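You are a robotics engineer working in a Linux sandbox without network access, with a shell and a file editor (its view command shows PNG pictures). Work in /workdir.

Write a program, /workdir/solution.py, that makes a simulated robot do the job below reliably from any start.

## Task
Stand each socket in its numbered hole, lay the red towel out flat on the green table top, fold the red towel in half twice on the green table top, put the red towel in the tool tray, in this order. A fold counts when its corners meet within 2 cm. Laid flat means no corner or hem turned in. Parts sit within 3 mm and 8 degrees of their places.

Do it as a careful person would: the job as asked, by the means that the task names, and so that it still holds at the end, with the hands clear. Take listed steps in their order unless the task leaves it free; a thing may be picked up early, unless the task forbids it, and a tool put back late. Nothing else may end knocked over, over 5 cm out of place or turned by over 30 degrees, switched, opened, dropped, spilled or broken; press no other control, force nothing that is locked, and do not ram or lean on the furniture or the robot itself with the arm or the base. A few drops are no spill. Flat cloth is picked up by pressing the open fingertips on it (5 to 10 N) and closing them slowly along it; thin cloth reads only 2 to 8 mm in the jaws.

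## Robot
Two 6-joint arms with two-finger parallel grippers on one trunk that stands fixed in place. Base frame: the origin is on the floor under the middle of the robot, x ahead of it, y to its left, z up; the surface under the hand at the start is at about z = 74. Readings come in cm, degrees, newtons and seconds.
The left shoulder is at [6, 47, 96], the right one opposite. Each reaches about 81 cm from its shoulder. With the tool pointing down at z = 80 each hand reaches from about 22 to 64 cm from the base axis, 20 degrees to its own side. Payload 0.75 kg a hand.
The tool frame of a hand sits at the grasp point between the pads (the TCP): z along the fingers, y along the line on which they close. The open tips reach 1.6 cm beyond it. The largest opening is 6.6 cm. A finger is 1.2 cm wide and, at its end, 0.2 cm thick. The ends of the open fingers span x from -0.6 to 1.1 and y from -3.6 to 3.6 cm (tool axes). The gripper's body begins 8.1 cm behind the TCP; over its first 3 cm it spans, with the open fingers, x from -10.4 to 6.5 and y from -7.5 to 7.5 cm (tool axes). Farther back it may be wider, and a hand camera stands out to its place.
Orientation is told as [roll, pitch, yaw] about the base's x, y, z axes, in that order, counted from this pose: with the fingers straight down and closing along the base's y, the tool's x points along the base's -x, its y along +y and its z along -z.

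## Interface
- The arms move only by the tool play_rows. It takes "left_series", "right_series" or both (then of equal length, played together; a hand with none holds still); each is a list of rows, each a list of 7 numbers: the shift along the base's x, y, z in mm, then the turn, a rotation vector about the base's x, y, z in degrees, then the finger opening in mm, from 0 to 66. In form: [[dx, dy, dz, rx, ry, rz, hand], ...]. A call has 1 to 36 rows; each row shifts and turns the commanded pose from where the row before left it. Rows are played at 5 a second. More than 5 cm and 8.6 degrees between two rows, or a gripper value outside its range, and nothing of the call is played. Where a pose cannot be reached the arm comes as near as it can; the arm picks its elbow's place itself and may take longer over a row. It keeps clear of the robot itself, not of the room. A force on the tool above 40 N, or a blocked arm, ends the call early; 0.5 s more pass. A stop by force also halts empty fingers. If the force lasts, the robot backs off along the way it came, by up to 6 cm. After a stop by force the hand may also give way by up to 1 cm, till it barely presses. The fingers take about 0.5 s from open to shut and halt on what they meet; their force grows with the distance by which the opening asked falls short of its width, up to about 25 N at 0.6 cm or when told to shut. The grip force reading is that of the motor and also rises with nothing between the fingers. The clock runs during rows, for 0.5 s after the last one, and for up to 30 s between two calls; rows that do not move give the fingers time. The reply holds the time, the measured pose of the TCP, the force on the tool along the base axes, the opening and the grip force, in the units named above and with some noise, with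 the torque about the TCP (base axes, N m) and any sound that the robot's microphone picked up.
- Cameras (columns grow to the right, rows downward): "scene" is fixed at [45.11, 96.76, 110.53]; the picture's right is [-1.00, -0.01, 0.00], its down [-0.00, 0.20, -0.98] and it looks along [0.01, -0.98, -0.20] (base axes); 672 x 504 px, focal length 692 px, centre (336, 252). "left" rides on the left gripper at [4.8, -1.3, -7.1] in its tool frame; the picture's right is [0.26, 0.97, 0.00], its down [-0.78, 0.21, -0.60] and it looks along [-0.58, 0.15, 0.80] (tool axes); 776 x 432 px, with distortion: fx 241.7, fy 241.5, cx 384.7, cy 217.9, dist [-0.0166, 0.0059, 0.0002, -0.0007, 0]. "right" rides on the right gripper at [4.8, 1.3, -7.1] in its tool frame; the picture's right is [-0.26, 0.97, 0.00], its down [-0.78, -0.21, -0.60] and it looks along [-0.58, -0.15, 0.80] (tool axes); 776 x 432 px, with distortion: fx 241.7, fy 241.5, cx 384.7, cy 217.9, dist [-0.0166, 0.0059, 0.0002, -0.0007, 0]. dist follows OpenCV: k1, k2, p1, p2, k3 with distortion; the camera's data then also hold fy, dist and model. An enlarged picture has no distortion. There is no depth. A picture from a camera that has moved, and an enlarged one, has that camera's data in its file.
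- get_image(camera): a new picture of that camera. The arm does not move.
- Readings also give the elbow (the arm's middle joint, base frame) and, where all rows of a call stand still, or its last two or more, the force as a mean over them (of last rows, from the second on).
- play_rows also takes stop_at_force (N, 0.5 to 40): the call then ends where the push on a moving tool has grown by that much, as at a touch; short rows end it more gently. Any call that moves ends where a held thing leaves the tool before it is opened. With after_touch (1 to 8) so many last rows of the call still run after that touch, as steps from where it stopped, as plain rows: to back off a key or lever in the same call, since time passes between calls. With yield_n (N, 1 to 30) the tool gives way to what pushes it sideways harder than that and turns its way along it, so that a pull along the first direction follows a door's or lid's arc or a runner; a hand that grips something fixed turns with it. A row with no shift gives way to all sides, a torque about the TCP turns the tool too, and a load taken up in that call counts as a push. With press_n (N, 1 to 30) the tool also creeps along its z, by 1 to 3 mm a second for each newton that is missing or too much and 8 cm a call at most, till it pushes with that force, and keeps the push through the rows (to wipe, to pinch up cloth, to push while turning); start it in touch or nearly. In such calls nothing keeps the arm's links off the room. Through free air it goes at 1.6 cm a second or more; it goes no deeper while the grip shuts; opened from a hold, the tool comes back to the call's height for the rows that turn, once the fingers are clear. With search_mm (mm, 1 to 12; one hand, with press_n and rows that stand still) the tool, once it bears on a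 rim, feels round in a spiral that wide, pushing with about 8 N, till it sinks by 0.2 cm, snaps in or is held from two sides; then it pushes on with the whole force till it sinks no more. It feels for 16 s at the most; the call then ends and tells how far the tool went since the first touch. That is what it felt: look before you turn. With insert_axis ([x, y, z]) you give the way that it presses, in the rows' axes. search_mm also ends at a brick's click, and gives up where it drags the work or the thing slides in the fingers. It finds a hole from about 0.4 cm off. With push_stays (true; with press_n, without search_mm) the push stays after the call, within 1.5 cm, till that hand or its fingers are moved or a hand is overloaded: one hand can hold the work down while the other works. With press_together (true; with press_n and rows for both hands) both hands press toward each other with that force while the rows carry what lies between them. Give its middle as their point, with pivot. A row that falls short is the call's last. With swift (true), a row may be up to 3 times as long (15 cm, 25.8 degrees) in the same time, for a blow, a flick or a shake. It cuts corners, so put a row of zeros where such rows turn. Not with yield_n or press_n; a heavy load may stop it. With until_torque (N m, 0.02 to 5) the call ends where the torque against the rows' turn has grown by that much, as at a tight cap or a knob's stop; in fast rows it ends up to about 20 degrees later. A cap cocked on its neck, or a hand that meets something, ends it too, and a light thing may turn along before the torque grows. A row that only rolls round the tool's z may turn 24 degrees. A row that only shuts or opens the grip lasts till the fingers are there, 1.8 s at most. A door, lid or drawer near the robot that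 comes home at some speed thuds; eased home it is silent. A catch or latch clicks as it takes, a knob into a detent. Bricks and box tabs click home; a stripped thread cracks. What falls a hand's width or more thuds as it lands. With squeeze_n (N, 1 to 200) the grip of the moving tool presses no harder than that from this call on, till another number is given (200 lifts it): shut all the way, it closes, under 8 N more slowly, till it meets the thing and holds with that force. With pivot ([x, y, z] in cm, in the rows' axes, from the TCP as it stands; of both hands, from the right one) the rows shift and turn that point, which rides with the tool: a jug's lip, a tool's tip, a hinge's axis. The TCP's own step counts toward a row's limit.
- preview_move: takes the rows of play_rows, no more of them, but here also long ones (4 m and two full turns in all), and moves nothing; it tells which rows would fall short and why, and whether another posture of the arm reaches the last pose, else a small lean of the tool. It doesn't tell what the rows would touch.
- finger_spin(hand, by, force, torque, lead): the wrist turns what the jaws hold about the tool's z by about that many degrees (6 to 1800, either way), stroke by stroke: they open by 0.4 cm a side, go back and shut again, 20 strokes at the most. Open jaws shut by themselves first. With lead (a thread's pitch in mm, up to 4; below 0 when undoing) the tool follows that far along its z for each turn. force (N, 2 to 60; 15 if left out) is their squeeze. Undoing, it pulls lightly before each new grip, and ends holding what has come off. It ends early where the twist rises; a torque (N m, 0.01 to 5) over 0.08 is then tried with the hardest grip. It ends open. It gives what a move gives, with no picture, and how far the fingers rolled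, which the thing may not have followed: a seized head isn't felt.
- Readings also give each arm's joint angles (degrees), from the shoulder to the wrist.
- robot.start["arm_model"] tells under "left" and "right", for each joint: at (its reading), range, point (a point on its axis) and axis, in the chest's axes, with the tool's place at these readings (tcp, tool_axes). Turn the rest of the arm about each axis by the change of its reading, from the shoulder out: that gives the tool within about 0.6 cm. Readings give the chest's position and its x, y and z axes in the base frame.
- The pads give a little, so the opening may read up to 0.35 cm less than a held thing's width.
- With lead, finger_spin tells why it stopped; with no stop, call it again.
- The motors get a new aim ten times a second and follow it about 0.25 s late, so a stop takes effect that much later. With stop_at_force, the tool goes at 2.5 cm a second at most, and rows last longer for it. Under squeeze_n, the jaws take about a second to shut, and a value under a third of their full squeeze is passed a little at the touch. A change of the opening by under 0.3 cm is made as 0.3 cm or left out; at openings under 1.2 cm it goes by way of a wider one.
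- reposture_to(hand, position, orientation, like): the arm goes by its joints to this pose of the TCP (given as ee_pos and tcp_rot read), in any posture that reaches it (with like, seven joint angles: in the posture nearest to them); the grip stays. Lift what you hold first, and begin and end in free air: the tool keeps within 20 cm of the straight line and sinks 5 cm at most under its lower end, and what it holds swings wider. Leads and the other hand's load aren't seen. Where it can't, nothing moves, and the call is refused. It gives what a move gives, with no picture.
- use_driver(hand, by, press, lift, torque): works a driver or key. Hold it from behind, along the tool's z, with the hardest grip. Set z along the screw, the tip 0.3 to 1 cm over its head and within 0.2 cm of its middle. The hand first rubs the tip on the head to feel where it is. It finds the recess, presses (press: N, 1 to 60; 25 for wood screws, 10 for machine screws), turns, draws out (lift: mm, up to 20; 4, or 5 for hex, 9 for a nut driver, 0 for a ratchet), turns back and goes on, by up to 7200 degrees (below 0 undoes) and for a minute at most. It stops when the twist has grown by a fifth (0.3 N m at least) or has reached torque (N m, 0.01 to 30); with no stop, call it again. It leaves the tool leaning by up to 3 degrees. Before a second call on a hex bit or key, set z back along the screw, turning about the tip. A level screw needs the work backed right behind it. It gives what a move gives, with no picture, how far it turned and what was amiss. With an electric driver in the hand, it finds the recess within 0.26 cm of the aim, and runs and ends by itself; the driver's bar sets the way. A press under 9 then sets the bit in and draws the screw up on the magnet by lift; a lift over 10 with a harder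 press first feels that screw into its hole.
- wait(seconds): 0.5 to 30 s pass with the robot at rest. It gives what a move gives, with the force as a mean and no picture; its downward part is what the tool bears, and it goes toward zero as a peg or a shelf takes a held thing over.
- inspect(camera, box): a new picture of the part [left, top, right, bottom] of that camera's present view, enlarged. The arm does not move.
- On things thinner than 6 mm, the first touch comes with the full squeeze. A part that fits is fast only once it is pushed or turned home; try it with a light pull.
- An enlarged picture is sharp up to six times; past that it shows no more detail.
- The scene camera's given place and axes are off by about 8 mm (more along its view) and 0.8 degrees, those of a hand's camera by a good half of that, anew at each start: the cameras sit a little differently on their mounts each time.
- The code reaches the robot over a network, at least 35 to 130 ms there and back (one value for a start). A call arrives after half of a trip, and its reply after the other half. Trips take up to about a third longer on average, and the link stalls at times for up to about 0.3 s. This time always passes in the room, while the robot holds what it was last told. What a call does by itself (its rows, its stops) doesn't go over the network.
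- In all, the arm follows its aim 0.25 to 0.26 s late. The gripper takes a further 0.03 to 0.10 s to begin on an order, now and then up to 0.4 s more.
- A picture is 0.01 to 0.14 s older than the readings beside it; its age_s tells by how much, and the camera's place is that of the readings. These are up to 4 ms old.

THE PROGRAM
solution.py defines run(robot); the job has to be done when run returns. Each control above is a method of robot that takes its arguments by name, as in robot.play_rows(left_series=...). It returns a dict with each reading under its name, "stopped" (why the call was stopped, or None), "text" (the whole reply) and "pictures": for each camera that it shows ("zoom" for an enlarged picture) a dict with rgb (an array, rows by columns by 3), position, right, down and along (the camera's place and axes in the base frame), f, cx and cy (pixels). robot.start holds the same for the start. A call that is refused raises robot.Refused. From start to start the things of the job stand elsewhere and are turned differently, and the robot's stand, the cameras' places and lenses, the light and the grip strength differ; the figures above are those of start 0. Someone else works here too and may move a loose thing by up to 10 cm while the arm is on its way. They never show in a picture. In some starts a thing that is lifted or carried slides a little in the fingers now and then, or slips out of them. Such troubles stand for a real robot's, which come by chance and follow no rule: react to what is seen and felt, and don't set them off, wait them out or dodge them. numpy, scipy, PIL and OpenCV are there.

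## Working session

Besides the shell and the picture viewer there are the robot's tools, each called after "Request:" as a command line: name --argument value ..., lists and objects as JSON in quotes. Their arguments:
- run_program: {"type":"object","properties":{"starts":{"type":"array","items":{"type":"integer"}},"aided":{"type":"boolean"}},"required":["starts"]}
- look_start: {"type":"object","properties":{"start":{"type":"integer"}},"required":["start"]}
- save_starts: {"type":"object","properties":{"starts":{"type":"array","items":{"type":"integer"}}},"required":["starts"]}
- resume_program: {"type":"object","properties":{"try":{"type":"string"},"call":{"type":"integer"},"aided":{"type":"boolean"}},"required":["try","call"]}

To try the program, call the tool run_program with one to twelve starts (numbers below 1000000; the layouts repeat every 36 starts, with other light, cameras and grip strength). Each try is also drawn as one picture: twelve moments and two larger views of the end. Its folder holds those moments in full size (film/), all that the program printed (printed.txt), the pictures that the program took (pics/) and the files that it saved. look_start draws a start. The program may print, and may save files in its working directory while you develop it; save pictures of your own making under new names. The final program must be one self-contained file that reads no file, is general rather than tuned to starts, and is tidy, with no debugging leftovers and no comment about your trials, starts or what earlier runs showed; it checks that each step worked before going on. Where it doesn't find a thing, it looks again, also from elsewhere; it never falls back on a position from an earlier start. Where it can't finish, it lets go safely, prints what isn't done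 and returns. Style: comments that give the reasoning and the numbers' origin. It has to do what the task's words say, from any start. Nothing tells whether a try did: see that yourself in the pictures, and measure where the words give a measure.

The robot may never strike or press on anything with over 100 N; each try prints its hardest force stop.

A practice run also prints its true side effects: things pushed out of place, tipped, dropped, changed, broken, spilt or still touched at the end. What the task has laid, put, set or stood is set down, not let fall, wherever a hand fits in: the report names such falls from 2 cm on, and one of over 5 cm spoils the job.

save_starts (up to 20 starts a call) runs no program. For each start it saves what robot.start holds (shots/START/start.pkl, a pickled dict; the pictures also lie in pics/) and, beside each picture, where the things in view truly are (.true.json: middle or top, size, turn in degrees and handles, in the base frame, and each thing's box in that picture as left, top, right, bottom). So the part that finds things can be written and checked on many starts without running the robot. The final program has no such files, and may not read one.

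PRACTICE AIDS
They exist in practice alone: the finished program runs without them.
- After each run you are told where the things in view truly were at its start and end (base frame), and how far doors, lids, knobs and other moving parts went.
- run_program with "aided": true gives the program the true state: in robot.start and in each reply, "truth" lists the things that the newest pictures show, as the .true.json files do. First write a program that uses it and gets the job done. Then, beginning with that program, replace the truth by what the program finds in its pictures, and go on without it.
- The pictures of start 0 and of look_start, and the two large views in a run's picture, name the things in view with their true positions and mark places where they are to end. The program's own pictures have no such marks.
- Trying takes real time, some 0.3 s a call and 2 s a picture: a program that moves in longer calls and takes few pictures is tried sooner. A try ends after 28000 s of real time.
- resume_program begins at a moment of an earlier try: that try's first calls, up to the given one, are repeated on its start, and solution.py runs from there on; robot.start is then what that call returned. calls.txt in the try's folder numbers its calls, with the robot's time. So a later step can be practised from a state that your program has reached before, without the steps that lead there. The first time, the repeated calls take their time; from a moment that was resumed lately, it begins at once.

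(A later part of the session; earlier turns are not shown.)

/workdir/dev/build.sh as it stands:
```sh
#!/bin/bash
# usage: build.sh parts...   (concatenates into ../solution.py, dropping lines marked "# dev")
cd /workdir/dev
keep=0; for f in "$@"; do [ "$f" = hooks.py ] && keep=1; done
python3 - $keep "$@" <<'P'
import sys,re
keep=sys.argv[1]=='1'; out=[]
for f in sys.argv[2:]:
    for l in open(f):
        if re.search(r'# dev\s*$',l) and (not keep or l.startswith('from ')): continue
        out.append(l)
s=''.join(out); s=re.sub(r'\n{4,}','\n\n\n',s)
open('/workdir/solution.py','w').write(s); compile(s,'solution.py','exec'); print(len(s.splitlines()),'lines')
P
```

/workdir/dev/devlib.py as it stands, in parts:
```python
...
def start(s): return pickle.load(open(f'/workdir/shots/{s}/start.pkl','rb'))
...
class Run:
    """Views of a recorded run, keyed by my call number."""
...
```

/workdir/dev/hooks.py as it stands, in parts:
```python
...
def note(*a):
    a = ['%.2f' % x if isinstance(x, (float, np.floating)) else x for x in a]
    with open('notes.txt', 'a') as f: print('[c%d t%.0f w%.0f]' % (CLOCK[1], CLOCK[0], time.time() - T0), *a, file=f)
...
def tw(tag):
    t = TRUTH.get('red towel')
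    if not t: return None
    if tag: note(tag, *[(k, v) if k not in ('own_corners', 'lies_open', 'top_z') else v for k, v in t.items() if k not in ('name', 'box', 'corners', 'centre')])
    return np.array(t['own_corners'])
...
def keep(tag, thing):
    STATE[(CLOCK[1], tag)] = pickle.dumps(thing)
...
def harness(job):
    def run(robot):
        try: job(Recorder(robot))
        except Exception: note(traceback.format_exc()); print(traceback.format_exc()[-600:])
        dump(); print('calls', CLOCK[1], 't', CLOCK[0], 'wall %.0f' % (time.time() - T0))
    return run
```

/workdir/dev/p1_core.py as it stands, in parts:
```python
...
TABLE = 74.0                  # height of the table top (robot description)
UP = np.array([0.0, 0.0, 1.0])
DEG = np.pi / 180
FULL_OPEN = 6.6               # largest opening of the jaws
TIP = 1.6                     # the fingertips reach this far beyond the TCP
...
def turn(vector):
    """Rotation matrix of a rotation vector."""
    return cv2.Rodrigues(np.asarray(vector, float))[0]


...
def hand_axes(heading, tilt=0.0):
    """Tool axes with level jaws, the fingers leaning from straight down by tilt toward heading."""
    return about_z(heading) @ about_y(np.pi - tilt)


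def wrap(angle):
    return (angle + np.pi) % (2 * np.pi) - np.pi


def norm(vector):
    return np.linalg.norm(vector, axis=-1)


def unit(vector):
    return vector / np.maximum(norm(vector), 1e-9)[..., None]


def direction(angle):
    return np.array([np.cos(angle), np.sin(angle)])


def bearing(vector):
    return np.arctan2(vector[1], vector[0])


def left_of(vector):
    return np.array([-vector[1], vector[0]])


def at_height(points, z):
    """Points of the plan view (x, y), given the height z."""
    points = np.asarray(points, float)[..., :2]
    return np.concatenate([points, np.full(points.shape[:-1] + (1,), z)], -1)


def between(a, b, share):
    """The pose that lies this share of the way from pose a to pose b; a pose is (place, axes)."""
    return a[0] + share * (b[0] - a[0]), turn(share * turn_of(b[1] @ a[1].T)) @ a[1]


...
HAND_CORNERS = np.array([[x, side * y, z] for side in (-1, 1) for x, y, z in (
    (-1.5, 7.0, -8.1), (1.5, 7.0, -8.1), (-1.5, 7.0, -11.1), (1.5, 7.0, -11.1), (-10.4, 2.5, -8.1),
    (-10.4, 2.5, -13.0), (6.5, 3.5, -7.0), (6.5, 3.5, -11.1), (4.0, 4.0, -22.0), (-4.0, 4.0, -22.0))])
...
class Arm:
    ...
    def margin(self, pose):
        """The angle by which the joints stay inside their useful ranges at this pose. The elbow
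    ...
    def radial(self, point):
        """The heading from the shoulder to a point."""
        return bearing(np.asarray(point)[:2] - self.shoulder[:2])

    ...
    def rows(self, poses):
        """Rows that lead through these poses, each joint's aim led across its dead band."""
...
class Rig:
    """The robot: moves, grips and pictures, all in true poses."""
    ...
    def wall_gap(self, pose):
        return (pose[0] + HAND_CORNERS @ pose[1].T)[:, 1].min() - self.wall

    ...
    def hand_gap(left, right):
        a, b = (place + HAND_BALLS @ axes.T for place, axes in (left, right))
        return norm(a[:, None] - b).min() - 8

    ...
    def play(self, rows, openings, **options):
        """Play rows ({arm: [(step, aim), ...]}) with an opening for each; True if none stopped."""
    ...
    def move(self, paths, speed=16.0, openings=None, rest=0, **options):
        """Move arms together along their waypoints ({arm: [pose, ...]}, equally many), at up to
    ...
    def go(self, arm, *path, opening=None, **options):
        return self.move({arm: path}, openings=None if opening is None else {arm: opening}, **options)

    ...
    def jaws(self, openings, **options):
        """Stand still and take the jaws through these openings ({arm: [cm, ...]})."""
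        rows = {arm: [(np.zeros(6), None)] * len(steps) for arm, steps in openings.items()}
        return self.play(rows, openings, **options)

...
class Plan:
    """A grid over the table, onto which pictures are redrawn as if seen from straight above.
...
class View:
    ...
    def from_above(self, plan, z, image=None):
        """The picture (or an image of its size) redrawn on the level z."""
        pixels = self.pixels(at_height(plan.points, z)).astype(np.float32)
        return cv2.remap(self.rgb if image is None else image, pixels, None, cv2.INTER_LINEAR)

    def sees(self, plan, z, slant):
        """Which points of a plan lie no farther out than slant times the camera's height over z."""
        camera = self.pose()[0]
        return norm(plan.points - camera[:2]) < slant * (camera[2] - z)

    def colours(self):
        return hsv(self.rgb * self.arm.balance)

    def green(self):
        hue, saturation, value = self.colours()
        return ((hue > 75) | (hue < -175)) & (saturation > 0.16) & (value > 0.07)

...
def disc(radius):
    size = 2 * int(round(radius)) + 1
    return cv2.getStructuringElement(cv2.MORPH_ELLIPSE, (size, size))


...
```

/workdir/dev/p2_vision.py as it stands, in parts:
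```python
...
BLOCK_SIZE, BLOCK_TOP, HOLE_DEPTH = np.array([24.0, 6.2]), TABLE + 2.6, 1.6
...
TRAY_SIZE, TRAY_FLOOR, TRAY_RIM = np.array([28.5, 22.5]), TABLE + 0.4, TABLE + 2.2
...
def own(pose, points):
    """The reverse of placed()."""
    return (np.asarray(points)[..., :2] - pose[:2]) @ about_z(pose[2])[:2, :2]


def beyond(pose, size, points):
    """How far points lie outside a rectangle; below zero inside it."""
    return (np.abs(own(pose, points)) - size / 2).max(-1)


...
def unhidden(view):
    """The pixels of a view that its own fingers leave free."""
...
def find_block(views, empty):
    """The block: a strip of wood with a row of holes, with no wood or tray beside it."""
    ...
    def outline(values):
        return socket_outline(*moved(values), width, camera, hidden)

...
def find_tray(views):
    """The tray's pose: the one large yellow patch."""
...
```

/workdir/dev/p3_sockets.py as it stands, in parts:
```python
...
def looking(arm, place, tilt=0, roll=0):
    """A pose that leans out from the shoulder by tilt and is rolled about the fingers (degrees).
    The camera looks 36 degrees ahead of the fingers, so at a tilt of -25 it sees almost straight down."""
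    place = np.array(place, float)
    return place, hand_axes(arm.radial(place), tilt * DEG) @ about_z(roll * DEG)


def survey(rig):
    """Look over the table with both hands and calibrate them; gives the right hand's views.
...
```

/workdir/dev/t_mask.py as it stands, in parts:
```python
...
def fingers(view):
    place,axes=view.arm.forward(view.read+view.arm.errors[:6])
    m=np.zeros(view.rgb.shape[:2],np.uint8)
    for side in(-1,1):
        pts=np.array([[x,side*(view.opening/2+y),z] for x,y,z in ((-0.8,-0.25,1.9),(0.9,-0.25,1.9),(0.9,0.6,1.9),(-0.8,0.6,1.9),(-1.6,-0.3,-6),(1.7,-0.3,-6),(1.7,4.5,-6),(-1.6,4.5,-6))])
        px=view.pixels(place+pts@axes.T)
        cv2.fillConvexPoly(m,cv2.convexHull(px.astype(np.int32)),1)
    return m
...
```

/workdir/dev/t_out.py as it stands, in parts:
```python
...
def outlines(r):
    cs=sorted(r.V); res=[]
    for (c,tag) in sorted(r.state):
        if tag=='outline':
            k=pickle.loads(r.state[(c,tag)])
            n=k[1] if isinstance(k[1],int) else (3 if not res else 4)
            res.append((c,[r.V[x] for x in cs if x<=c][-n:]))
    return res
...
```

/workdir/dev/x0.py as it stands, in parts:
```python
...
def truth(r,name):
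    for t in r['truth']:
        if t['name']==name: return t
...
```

```bash
cd /workdir/dev; cp p4_towel.py old_p4_v1.py; cat > p4_towel.py <<'E'
from p3_sockets import *  # dev


# ---------------------------------------------------------------------------- seeing the towel

CLOTH = TABLE + 0.15                # the top of one flat layer
FLAT = np.array([29.3, 39.3])       # depth and width of the flat towel's outline, measured in pictures


def quadrilateral(line):
    """The corners where the four straight sides of a line meet, as [left, right][near, far]."""
    corners = cv2.boxPoints(cv2.minAreaRect(line.astype(np.float32))).astype(float)
    for within in (3.0, 1.2, 0.8):
        sides = []
        for a, b in zip(corners, np.roll(corners, -1, 0)):
            along, off = own(np.r_[(a + b) / 2, bearing(b - a)], line).T
            points = line[(np.abs(off) < within) & (np.abs(along) < 0.42 * norm(b - a))]
            fit = cv2.fitLine(np.float32(points if len(points) > 8 else [a, b]), cv2.DIST_L1, 0, 0.01, 0.01).ravel()
            sides.append(np.r_[left_of(fit[:2]), -left_of(fit[:2]) @ fit[2:]])
        meets = np.cross(np.roll(sides, 1, 0), sides)
        corners = meets[:, :2] / meets[:, 2:]
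    return np.array([side[np.argsort(side[:, 0])] for side in corners[np.argsort(-corners[:, 1])].reshape(2, 2, 2)])


class Tip:
    """A point of the outline that sticks out. likeness (0 to 1) tells how like a corner it looks."""

    def __init__(self, index, place, inward, likeness):
        self.index, self.place, self.inward, self.likeness = index, place, inward, likeness


class Outline:
    """The towel as it lies, from several views: it covers what no view shows bare."""

    def __init__(self, views):
        self.views = views
        self.plan = plan = Plan((20, -64), (90, 40), 0.15)
        red, bare = [], []
        for view in views:
            free, (hue, saturation, value) = unhidden(view), view.colours()
            seen = view.sees(plan, TABLE, 1.6)
            other = view.green() | ((hue > 24) & (saturation > 0.4) & (value > 0.15))
            red.append((view.from_above(plan, CLOTH, np.float32(view.red() & free)) > 0.5) & seen)
            bare.append((view.from_above(plan, CLOTH, np.float32(other & free)) > 0.5) & seen)
        self.red, self.bare = np.sum(red, 0), np.sum(bare, 0)
        cloth = cv2.morphologyEx(np.uint8((self.red > 0) & (self.bare == 0)), cv2.MORPH_CLOSE, disc(2))
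        contour = max(cv2.findContours(cloth, cv2.RETR_EXTERNAL, cv2.CHAIN_APPROX_NONE)[0], key=cv2.contourArea)
        self.area = cv2.contourArea(contour) * plan.cell ** 2
        self.mask = cv2.drawContours(np.zeros_like(cloth), [contour], -1, 1, -1)
        line = plan.place(contour[:, 0, ::-1])
        line = ndimage.gaussian_filter1d(line, 1.0, axis=0, mode="wrap")
        line = np.r_[line, line[:1]]
        length = np.r_[0, np.cumsum(norm(np.diff(line, axis=0)))]
        at = np.arange(0, length[-1], 0.25)
        self.line = np.stack([np.interp(at, length, each) for each in line.T], -1)
        self.middle = plan.points[self.mask > 0].mean(0)
        self.corners = quadrilateral(self.line)
        outward, leftward = self.corners[:, 1] - self.corners[:, 0], self.corners[0] - self.corners[1]
        self.depths, self.widths = norm(outward), norm(leftward)
        self.outward, self.leftward = unit(outward.sum(0)), unit(leftward.sum(0))
        self.dents = norm(self.corners[:, :, None] - self.line).min(-1)

    def bends(self, span):
        """At each point of the outline, the inner angle between chords of this length, and the way in."""
        steps = int(span / 0.25)
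        ahead, behind = (unit(np.roll(self.line, k, 0) - self.line) for k in (-steps, steps))
        angle = (bearing(behind.T) - bearing(ahead.T)) % (2 * np.pi)
        return angle, direction(bearing(ahead.T) + angle / 2).T

    def tips(self):
        """A corner is square both close by and farther off, and lies flat: folds stand up, so
        that some views show red beyond the outline."""
        (angle, inward), (wide, _) = self.bends(3.0), self.bends(6.0)
        outside = cv2.distanceTransform(1 - self.mask, cv2.DIST_L2, 3) * self.plan.cell
        spill = self.plan.points[(self.red > 0) & (outside > 0.2) & (outside < 3)]
        tips = []
        for i in np.flatnonzero((angle == ndimage.minimum_filter1d(angle, 17, mode="wrap")) & (angle < 150 * DEG)):
            spilt = min((norm(spill - self.line[i]) < 4).sum() * self.plan.cell ** 2, 3)
            unlike = ((angle[i] / DEG - 92) / 22) ** 2 + ((wide[i] / DEG - 90) / 18) ** 2 + spilt / 3
            tips.append(Tip(i, self.line[i], inward[i], 1 / (1 + unlike)))
        return tips

    def bow(self, a, b):
        """How far the outline between two tips strays from the straight line, on average."""
        first, last = min((a.index, b.index), (b.index, a.index), key=lambda ends: (ends[1] - ends[0]) % len(self.line))
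        points = np.roll(self.line, -first, 0)[:(last - first) % len(self.line)]
        return np.abs((points - a.place) @ left_of(unit(b.place - a.place))).mean()

    def is_flat(self):
        """A corner turned in by 2 cm leaves a dent of 1.4; a turned hem is wider than 1.2."""
        return (self.area > 0.97 * FLAT.prod() and self.dents.max() < 1.4
                and self.depths.min() > FLAT[0] - 1.2 and self.widths.min() > FLAT[1] - 1.2)


# ---------------------------------------------------------------------------- handling the towel

MIDDLE = 4.0                # y on which the towel is worked: the left hand, which folds last, has less far to reach
HAND_GAP = 3.5              # the robot itself stops hands that are within 1.3 by hand_gap()
HOLDS = 0.1                 # one layer reads 0.17 in the jaws, and none reads 0
CORNER_BITE = 4.5


def tipped(tip, axes):
    """The pose that has the fingertips at tip."""
    return tip - TIP * axes[:, 2], axes


def shifted(pose, shift):
    return pose[0] + shift, pose[1]


def reaching(arm, tip, heading, tilt=15 * DEG):
    """A pose in free air with the fingertips at tip. The hand has this heading and tilt, and then
    leans away from the shoulder as little as it must to get there."""
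    tip = np.array(tip, float)
    out = at_height(left_of(direction(arm.radial(tip))), 0)
    poses = [tipped(tip, turn(-more * out) @ hand_axes(heading, tilt))
             for more in sorted(np.arange(-30, 71, 2.5) * DEG, key=abs)]
    return next((pose for pose in poses if arm.margin(pose) > 2 * DEG), None) or max(poses, key=arm.margin)


def reaching_look(arm, place, roll):
    """A pose for looking down from a place, leaning out as little as it must."""
    poses = [looking(arm, place, tilt, roll) for tilt in range(-5, 50, 5)]
    return next((pose for pose in poses if arm.margin(pose) > 8 * DEG), poses[-1])


def heading_of(arm):
    """The heading that a hand would have with level jaws."""
    return arm.radial(arm.tip()) + wrap(bearing(arm.pose()[1][:, 1]) - np.pi / 2 - arm.radial(arm.tip()))


class Grip:
    """A pinch at the towel's edge. The inner finger lands on the cloth at spot, and the other one
    an opening farther out; across is the angle from the outer finger to the inner one."""

    def __init__(self, arm, spot, across, heading, tilt, opening):
        self.arm, self.spot, self.across, self.opening = arm, spot, across, opening
        self.heading, self.tilt = heading, tilt
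        self.place = spot - opening / 2 * direction(across)
        self.press, self.follow = 4.0, 0.0

    def pose(self, height):
        return tipped(at_height(self.place, TABLE + height), hand_axes(self.heading, self.tilt))

    def turned_over(self, hinge):
        """The heading that fits the cloth once it is turned over about a line with this bearing."""
        return self.heading + wrap(2 * (hinge - self.across) + np.pi)


class Towel:
    def __init__(self, rig, obstacles):
        self.rig, self.obstacles = rig, obstacles
        self.outline = None
        self.let_go, self.span = np.zeros((0, 2)), 0     # where the last spreading ended, and how wide

    # ------------------------------------------------------------ looking

    def look(self):
        """See the towel from four places, which between them leave nothing hidden by the fingers."""
        rig, views = self.rig, []
        shift = MIDDLE if self.outline is not None else -14
        for x, y, roll in ((43, 16, 30), (38, 15, -30)):
            rig.move({arm: [reaching_look(arm, (x, shift + arm.side * y, 105), arm.side * roll)] for arm in rig.arms},
                     speed=20, rest=2, openings=dict.fromkeys(rig.arms, FULL_OPEN))
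            views += [rig.look(arm) for arm in rig.arms]
        self.outline = o = Outline(views)
        keep('outline', (self.outline.line, 4))  # dev
        note('OUTLINE area', int(o.area), 'middle', o.middle, o.depths, o.widths, o.dents.ravel()); tw('seen')  # dev

    # ------------------------------------------------------------ choosing grips

    def unobstructed(self, grip):
        place, axes = grip.pose(0)
        tips = np.array([[0, side * grip.opening / 2, TIP] for side in (-1, 1)] * 10)
        points = place + np.linspace(tips, HAND_CORNERS, 6).reshape(-1, 3) @ axes.T
        return (points[:2, 0].min() > self.rig.front + 0.5 and self.rig.wall_gap((place, axes)) > 1
                and all(((beyond(pose, size, points) > 1.5) | (points[:, 2] > top + 1)).all() for pose, size, top in self.obstacles))

    def grips_at(self, arm, spot, across, leeway, opening):
        """The grips with level jaws that an arm can take at a spot, each with its cost, the best first.
        They close along across, or off it by up to leeway."""
        found = []
        for off, side in itertools.product(np.arange(-leeway, leeway + 1e-6, 15 * DEG), (-1, 1)):
            swing = wrap(across + off + side * np.pi / 2 - arm.radial(spot))
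            if abs(swing) > 110 * DEG:
                continue
            for tilt in np.arange(0, 36, 5) * DEG:
                grip = Grip(arm, spot, across + off, arm.radial(spot) + swing, tilt, opening)
                if min(arm.margin(grip.pose(height)) for height in (-1, 4)) > 0 and self.unobstructed(grip):
                    found.append((abs(off) + tilt + 0.2 * abs(swing), grip))
                    break
        return sorted(found, key=lambda each: each[0])

    def corner_grips(self, arm, place, inward, leeway=45 * DEG):
        return self.grips_at(arm, place + CORNER_BITE * inward, bearing(inward), leeway, CORNER_BITE + 0.6)

    def pair(self, left, right):
        """The best two of these grips that the hands can take together, keeping apart on their way."""
        for (_, a), (_, b) in sorted(itertools.product(left, right), key=lambda two: two[0][0] + two[1][0]):
            if all(self.rig.hand_gap(*[between(grip.arm.pose(), grip.pose(4), share) for grip in (a, b)]) > HAND_GAP
                   for share in (0.5, 0.75, 1)):
                return [a, b]
        return None

    def promise(self, a, b):
        """How likely two tips are to be the ends of one edge, best of a long one."""
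        held = [(norm(self.let_go - tip.place) < 7).any() for tip in (a, b)]
        likeness = [max(tip.likeness, 0.5 * was) for tip, was in zip((a, b), held)]
        length, straight = norm(a.place - b.place), 1 / (1 + (self.outline.bow(a, b) / 1.5) ** 2)
        edge = 1 + straight * np.interp(length, [24, 27, 33, 36, 40, 42], [0.2, 0.5, 0.6, 2, 2, 0])
        # What a long edge has left unspread, the other long edge puts right. After a short edge
        # or a diagonal, a long edge starts from either of the corners that were held.
        next_best = sum(held) == (0 if 30 < self.span < 38 else 1)
        return (np.sqrt(np.prod(likeness)) * edge * np.interp(length, [15, 22, 40, 44], [0.8, 1, 1, 0.4])
                * (1 if next_best else 0.25 if all(held) else 0.5))

    def spreading_grips(self):
        rig = self.rig
        pairs = [(a, b) for a, b in itertools.permutations(self.outline.tips(), 2)
                 if norm(a.place - b.place) > 16 and unit(a.place - b.place)[1] > -0.3]
        for a, b in sorted(pairs, key=lambda two: -self.promise(*two) * (1 + 0.05 * unit(two[0].place - two[1].place)[1])):
            grips = self.pair(self.corner_grips(rig.left, a.place, a.inward), self.corner_grips(rig.right, b.place, b.inward))
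            if grips:
                note('CHOSEN', self.promise(a, b), *[x for t in (a, b) for x in (t.place, t.likeness, label(t.place))], 'best', max(self.promise(*p) for p in pairs))  # dev
                return grips
        return None

    # ------------------------------------------------------------ taking hold and letting go

    def holding(self, arms):
        return all(arm.opening > HOLDS for arm in arms)

    def pinch(self, grips):
        """Press the open fingertips on the cloth, close them along it and lift; True if all hold."""
        rig, arms = self.rig, [grip.arm for grip in grips]
        for arm in rig.arms:
            if arm not in arms:
                rig.go(arm, looking(arm, (36, 32 * arm.side, 100), 0), speed=20)
        rig.move({grip.arm: [reaching(grip.arm, at_height(grip.place, TABLE + 9), grip.heading, grip.tilt)] for grip in grips},
                 speed=20, openings={grip.arm: grip.opening for grip in grips})
        rig.move({grip.arm: [grip.pose(3)] for grip in grips}, speed=8)
        rig.move({grip.arm: [grip.pose(1.2)] for grip in grips}, speed=5)
        # The shoulder is a spring: the hand presses with 19000 / reach^2 N for each cm that it is held back.
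        depths = {grip.arm: grip.press * norm(grip.place - grip.arm.shoulder[:2]) ** 2 / 19000 for grip in grips}
        goals = {grip.arm: grip.pose(0.2 + 0.8 * np.sin(grip.tilt) - depths[grip.arm]) for grip in grips}
        rig.move({arm: [goals[arm]] for arm in arms}, speed=3, rest=1)
        short = {arm: (arm.pose()[0] - goals[arm][0])[2] for arm in arms}
        for grip in grips:  # dev
            grip.log = dict(arm=grip.arm.name, call=CLOCK[1], tilt=round(grip.tilt / DEG), short=short[grip.arm], depth=depths[grip.arm], off=grip.arm.tip() - at_height(grip.place, TABLE), across=grip.across, spot=grip.spot, before=tw(None), opening=grip.opening, press=grip.press, follow=grip.follow)  # dev
        shares = np.array([0.3, 0.55, 0.8, 1, 1])
        rig.play({grip.arm: grip.arm.rows([shifted(grip.arm.pose(), at_height(share * grip.follow * (grip.spot - grip.place), 0)) for share in shares]) for grip in grips},
                 {grip.arm: [*np.linspace(grip.opening, 1.4, 5)[1:], 0.0] for grip in grips})
        for grip in grips: grip.log.update(shut=grip.arm.opening, shuttip=grip.arm.tip(), shutc=tw(None))  # dev
        rig.move({arm: [shifted(arm.pose(), (short[arm] + 3) * UP)] for arm in arms}, speed=5)
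        for grip in grips: grip.log.update(lifted=grip.arm.opening, motor=rig.robot.last[grip.arm.name + '_gripper_force'], tip=grip.arm.tip(), corners=tw(None))  # dev
        note('pinch', *[(g.log['arm'], g.opening, g.press, g.follow, g.log['tilt'], g.log['shut'], g.log['lifted'], g.log['motor']) for g in grips]); tw('pinched')  # dev
        for grip in grips: keep('grip' + grip.arm.name, grip.log)  # dev
        if self.holding(arms):
            return True
        self.set_down(arms)
        return False

    def carry(self, ways, **options):
        """Take the fingertips along ways ({arm: [(tip, heading), ...]}); True if the towel came along."""
        done = self.rig.move({arm: [reaching(arm, *stop) for stop in way] for arm, way in ways.items()}, **options)
        return done and self.holding(ways)

    def set_down(self, arms):
        """Lower whatever the hands still hold to the table, well inside its edge, and let go."""
        def way(arm):
            x, y, z = arm.tip()
            x = np.clip(x, self.rig.front + 12, 56) if z > TABLE + 6 else x
            return [reaching(arm, (x, y, height), heading_of(arm)) for height in (min(z, TABLE + 6), TABLE + 1.5)]

        self.rig.move({arm: way(arm) for arm in arms}, speed=10)
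        self.release(arms)

    def release(self, arms):
        rig = self.rig
        rig.jaws({arm: [3.0] for arm in arms})
        tw('opened')  # dev
        rig.move({arm: [shifted(arm.pose(), 4 * UP)] for arm in arms}, speed=5)
        tw('left')  # dev
        rig.move({arm: [looking(arm, arm.tip() + 10 * UP, 15)] for arm in arms}, speed=15)

    # ------------------------------------------------------------ laying out

    def stretch(self):
        """Part the hands until the cloth between them holds them back, then slacken it; gives their distance."""
        rig, lag = self.rig, 0

        def part(by):
            before = norm(rig.left.tip() - rig.right.tip())
            rig.move({arm: [shifted(arm.pose(), [0, arm.side * by / 2, 0])] for arm in rig.arms}, speed=4, rest=1)
            return before, norm(rig.left.tip() - rig.right.tip())

        width = 0
        while lag < 0.8 and width < 50 and self.holding(rig.arms):
            before, width = part(2.0)
            lag = max(lag + 2.0 - (width - before), 0)
        return part(-lag - 1.0)[1]

    def spread(self, grips):
        """Lift the towel by two grips, stretch it between them and lay it down while drawing it toward the robot."""
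        rig = self.rig
        if not self.pinch(grips):
            return False
        line, centre = grips[0].spot - grips[1].spot, (grips[0].spot + grips[1].spot) / 2
        spin = wrap(np.pi / 2 - bearing(line))
        turns_over = sum(np.cos(grip.across + spin) for grip in grips) < 0
        headings = {}
        for grip in grips:
            heading = spin + (grip.turned_over(bearing(line)) if turns_over else grip.heading)
            headings[grip.arm] = -grip.arm.side * np.clip(-grip.arm.side * heading, 0, 100 * DEG)
        width = max(norm(line) - 1.5, 18)

        def rising(grip, share):
            half = (norm(line) + share * (width - norm(line))) / 2 * direction(bearing(line) + share * spin)
            place = centre + share * ((50, MIDDLE) - centre) + grip.arm.side * half
            return at_height(place, TABLE + 8 + 16 * share), grip.heading + share * (headings[grip.arm] - grip.heading)

        def through(stops, **options):
            return self.carry({arm: [((x, MIDDLE + arm.side * width / 2, TABLE + height), headings[arm]) for x, height in stops]
                               for arm in rig.arms}, **options)

        note('spread', turns_over, int(spin / DEG), *[(int(g.heading / DEG), int(headings[g.arm] / DEG)) for g in grips], 'gap', rig.hand_gap(*[reaching(g.arm, *rising(g, 1)) for g in grips]))  # dev
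        held = self.carry({grip.arm: [rising(grip, share) for share in (0.1, 0.4, 0.7, 1)] for grip in grips}, speed=12)
        if held:
            width = self.stretch()
            note('eased', width, rig.left.opening, rig.right.opening); tw('taut')  # dev
            top, near = (36, rig.front + 6) if width < 29 else (26.5, rig.front + 8)
            held = self.holding(rig.arms) and through([(58, top + 1), (68, top + 2)], speed=12, rest=2)
            tw('far')  # dev
            held = (held and through([(58, top - 3), (47, top / 2 - 1), (near + 5, 4.5), (near + 2, 2.2)], speed=10)
                    and through([(near, 1.0)], speed=4))
            tw('down')  # dev
        self.let_go, self.span = np.array([arm.tip()[:2] for arm in rig.arms if held]).reshape(-1, 2), width
        self.release(rig.arms) if held else self.set_down(rig.arms)
        return held

    def draw_in(self):
        """Drag the towel by one hand to where both can reach it."""
        rig, goal = self.rig, np.array([45, MIDDLE])
        arm = rig.left if self.outline.middle[1] > MIDDLE else rig.right
        for tip in sorted(self.outline.tips(), key=lambda tip: norm(tip.place - goal)):
            for _, grip in self.corner_grips(arm, tip.place, tip.inward, 90 * DEG)[:1]:
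                to = grip.place + goal - self.outline.middle - arm.shoulder[:2]
                to = arm.shoulder[:2] + unit(to) * min(norm(to), 69)
                if self.pinch([grip]):
                    self.carry({arm: [(at_height(grip.place, TABLE + 7), grip.heading), (at_height(to, TABLE + 5.5), arm.radial(to))]}, speed=12)
                    self.set_down([arm])
                self.let_go = np.zeros((0, 2))
                return

    def flatten(self):
        for _ in range(12):
            if self.outline.is_flat():
                return True
            grips = norm(self.outline.middle - (45, MIDDLE)) < 14 and self.spreading_grips()
            self.spread(grips) if grips else self.draw_in()
            self.look()
        return False

    # ------------------------------------------------------------ folding

    def fold(self, grips, targets):
        """Carry each gripped spot over to its target on a half circle, a little flattened so that
        the cloth between stays slack."""
        if not self.pinch(grips):
            return False

        def over(grip, target, angle):
            share, radius = (1 - np.cos(angle)) / 2, norm(target - grip.spot) / 2
            heading = grip.heading + share * (grip.turned_over(bearing(target - grip.spot) + np.pi / 2) - grip.heading)
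            return at_height(grip.spot + share * (target - grip.spot), TABLE + 1.2 + 0.75 * radius * np.sin(angle)), heading

        def through(angles, **options):
            return self.carry({grip.arm: [over(grip, target, angle * DEG) for angle in angles]
                               for grip, target in zip(grips, targets)}, **options)

        arms = [grip.arm for grip in grips]
        held = through((35, 60, 85), speed=8, rest=1)
        tw('top'); note(*[arm.opening for arm in arms]); [self.rig.look(arm) for arm in arms]  # dev
        held = held and through((110, 135, 160), speed=8) and through((180,), speed=4)
        tw('down'); note('tips', *[x for g, p in zip(grips, targets) for x in (g.arm.tip(), p, g.arm.opening)])  # dev
        self.release(arms) if held else self.set_down(arms)
        return held
E
cat >> hooks.py <<'E'
def label(place):
    c = tw(None)
    if c is None: return None
    d = np.linalg.norm(c[:, :2] - place, axis=1)
    return int(d.argmin()) if d.min() < 2.5 else None
E
cat > e11.py <<'E'
from p4_towel import *  # dev
from hooks import *  # dev

def meet(tag):
    c = tw(None)[:, :2]
    note('MEET', tag, 'a', c[0] - c[1], c[3] - c[2], 'b', c[0] - c[3], c[1] - c[2], 'max', norm(c[:, None] - c).max())

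def first(t, rng):
    rig, o = t.rig, t.outline
    diag, follow = rng.random() < 0.5, float(rng.random() < 0.5)
    for diag in (diag, True):
        opts, targets = [], []
        for arm, (near, far) in zip(rig.arms, o.corners):
            u, v = o.outward, -arm.side * o.leftward
            a, b = (3.2, 3.2) if diag else (3.3, 2.0)
            opts.append(t.grips_at(arm, far - a * u + b * v, bearing(v - u) if diag else bearing(-u), 0, 5.1 if diag else 4.1))
            targets.append(near + a * u + b * v)
        grips = t.pair(*opts)
        if grips: break
    for g in grips: g.follow = follow
    note('FOLD1 diag', diag, 'follow', follow)
    return t.fold(grips, targets)

def second(t, rng):
    rig, o = t.rig, t.outline
    b, follow, f = rng.choice([3.5, 4.5]), float(rng.random() < 0.5), rng.choice([4.0, 7.0])
    l, r = o.corners.mean(1)
    g = t.grips_at(rig.left, l - b * o.leftward, bearing(-o.leftward), 0, b + 0.8)[0][1]; g.press, g.follow = f, follow
    note('FOLD2 b', b, 'follow', follow, 'f', f)
    return t.fold([g], [r + b * o.leftward])

def stow(t, rng, robot):
    rig, o = t.rig, t.outline
    b, follow, f, free = rng.choice([4.0, 5.4]), float(rng.random() < 0.5), rng.choice([5.0, 8.0]), rng.random() < 0.6
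    l, r = o.corners.mean(1); inward = o.leftward * (1 if free else -1)
    g = t.grips_at(rig.right, (r if free else l) + b * inward, bearing(inward), 0, b + 1.0)[0][1]; g.press, g.follow = f, follow
    note('STOW b', b, 'follow', follow, 'f', f, 'free', free)
    if not t.pinch([g]): return
    L = 19.7 - b; c = np.array([42.0, -12.0])
    def at(y, z): return at_height(c + [0, y], TABLE + z), g.heading
    t.carry({rig.right: [(at_height(g.spot + 4 * inward, TABLE + 11), g.heading), (at_height(g.spot + 9 * inward, TABLE + L + 5), g.heading), at(11.5, L + 5)]}, speed=8, rest=2); tw('hanging'); note(rig.right.opening)
    robot.get_image(camera='scene'); rig.look(rig.left)
    t.carry({rig.right: [at(10.5, L + 1), at(5, L - 3), at(-1.5, 6), at(b - 8.3, 2.6)]}, speed=7)
    t.carry({rig.right: [at(b - 9.8, 1.2)]}, speed=4); tw('laid'); note(rig.right.opening)
    t.release([rig.right])

def job(robot):
    keep('start', robot.start)
    rng = np.random.default_rng(int(robot.start['pictures']['scene']['rgb'].sum()))
    rig = Rig(robot)
    views = survey(rig)
    t = Towel(rig, [(find_tray(views[:3]), TRAY_SIZE, 78.5), (find_block(views[2:5], range(5)), BLOCK_SIZE, 79)])
    t.look()
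    while CLOCK[0] < 420:
        if not t.flatten(): break
        note('FLAT'); first(t, rng); t.let_go = np.zeros((0, 2)); t.look(); meet('fold1')
        o = t.outline
        for _ in range(2):
            if o.depths.max() < 18 and o.widths.min() > 35:
                second(t, rng); t.look(); meet('fold2'); o = t.outline
        for _ in range(3):
            if o.depths.max() < 19 and o.widths.max() < 24 and o.widths.min() > 16:
                stow(t, rng, robot); t.look(); meet('stow'); o = t.outline

run = harness(job)
E
./build.sh p1_core.py p2_vision.py p3_sockets.py p4_towel.py hooks.py e11.py
cat > x4.py <<'E'
from t_out import *
import p4_towel, hooks
for k in ('note','keep','tw','label','CLOCK'): setattr(p4_towel,k,getattr(hooks,k))
p4_towel.note=lambda *a: print(*a)
np.set_printoptions(precision=1,suppress=True)
r=Run('013_start7'); r.rig.front=26; r.rig.wall=-63.6
t=Towel(r.rig,[(np.array([40,-47,1.57]),TRAY_SIZE,78.5)])
import time
for c,v in outlines(r):
    hooks.TRUTH.update(r.truth[c]); t0=time.time()
    t.outline=o=Outline(v); print(c,o.is_flat(),o.depths,o.widths,o.dents.ravel()); g=t.spreading_grips(); print(g and [(x.heading/DEG,x.turned_over(np.pi/2)/DEG) for x in g],time.time()-t0)
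E
python3 x4.py
```

```text
1778 lines
24 False [18.5 23.6] [14.6 18.1] [2.1 0.2 1.4 4.8]
None 0.38643527030944824
43 False [17.7 23.9] [23.3 13.6] [2.1 0.2 7.5 0.7]
CHOSEN 0.2108418442945724 [54.6 19.8] 0.8738611623837365 3 [53.4 -3.5] 0.1948183506429437 2 best 0.2108418442945724
[(np.float64(-10.04351650754468), np.float64(-169.95648349245533)), (np.float64(1.158142475920765), np.float64(178.84185752407924))] 0.2482597827911377
61 False [18.8 26.2] [26.7 14.8] [ 2.1  0.4 10.7  1.5]
CHOSEN 0.31465420801632926 [56.5 19.9] 0.8372562062163937 3 [54. -5.] 0.4390088391138615 2 best 0.31465420801632926
[(np.float64(-18.270787841860113), np.float64(-161.7292121581399)), (np.float64(-0.5735983900932055), np.float64(-179.4264016099068))] 0.24300813674926758
79 False [20.6 26.5] [29.  14.9] [ 3.1  0.3 11.4  1.3]
CHOSEN 0.46269899250312196 [58.8 20. ] 0.9124273901511067 3 [55.  -5.5] 0.8334686117013342 2 best 0.46269899250312196
[(np.float64(-24.941762498149753), np.float64(-155.05823750185024)), (np.float64(4.212817167621643), np.float64(175.7871828323784))] 0.24158740043640137
97 False [21.  19.9] [22.5 23.9] [3.6 0.4 4.2 6.1]
CHOSEN 0.3417425224300083 [59.9 19.8] 0.9600183046696349 3 [55.4 -6.5] 0.4017059878716865 2 best 0.3417425224300083
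[(np.float64(-29.769182588800863), np.float64(-150.23081741119913)), (np.float64(9.13632304455844), np.float64(170.86367695544158))] 0.2312014102935791
123 False [26.3 30.4] [29.  29.6] [0.  0.4 0.9 0.4]
CHOSEN 0.693103273579262 [55.5 20. ] 0.9328294982746407 0 [59.4 -9. ] 0.9029828587406796 1 best 0.693103273579262
[(np.float64(-34.504766665976305), np.float64(-145.4952333340237)), (np.float64(51.40560181133236), np.float64(128.59439818866764))] 0.22679495811462402
151 True [29.2 29.4] [38.4 39.3] [0.  0.6 0.8 0.7]
CHOSEN 1.1794194379331493 [55.1 25.2] 0.7607275730729081 3 [ 57.5 -13.5] 0.9190144203598575 0 best 1.1794194379331493
[(np.float64(-39.76115678951775), np.float64(-140.23884321048226)), (np.float64(49.013891525747624), np.float64(130.98610847425238))] 0.23637723922729492
169 True [29.2 29.4] [39.1 39.7] [0.9 1.1 0.7 0.4]
CHOSEN 0.6655059049052261 [55.9 26.5] 0.2917047019524719 3 [ 59.3 -12.4] 0.8433757287224793 0 best 0.6655059049052261
[(np.float64(-34.31277965241138), np.float64(-145.6872203475886)), (np.float64(49.5147182494184), np.float64(130.4852817505816))] 0.23885440826416016
187 True [29.  29.4] [39.4 39.4] [1.  1.1 0.7 0.6]
CHOSEN 0.538935296800123 [58.3 27. ] 0.27234151413330027 3 [ 60.8 -11.5] 0.6053799366132724 0 best 0.538935296800123
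[(np.float64(-36.85047069991028), np.float64(-143.1495293000897)), (np.float64(49.010664491645535), np.float64(130.98933550835446))] 0.246384859085083
```

```bash
cd /workdir/dev; python3 - <<'E'
s=open('p4_towel.py').read()
s=s.replace("turns_over = sum(np.cos(grip.across + spin) for grip in grips) < 0","turns_over = (self.outline.middle - centre) @ left_of(line) > 0")
open('p4_towel.py','w').write(s)
E
./build.sh p1_core.py p2_vision.py p3_sockets.py p4_towel.py hooks.py e11.py
```

```text
1778 lines
```

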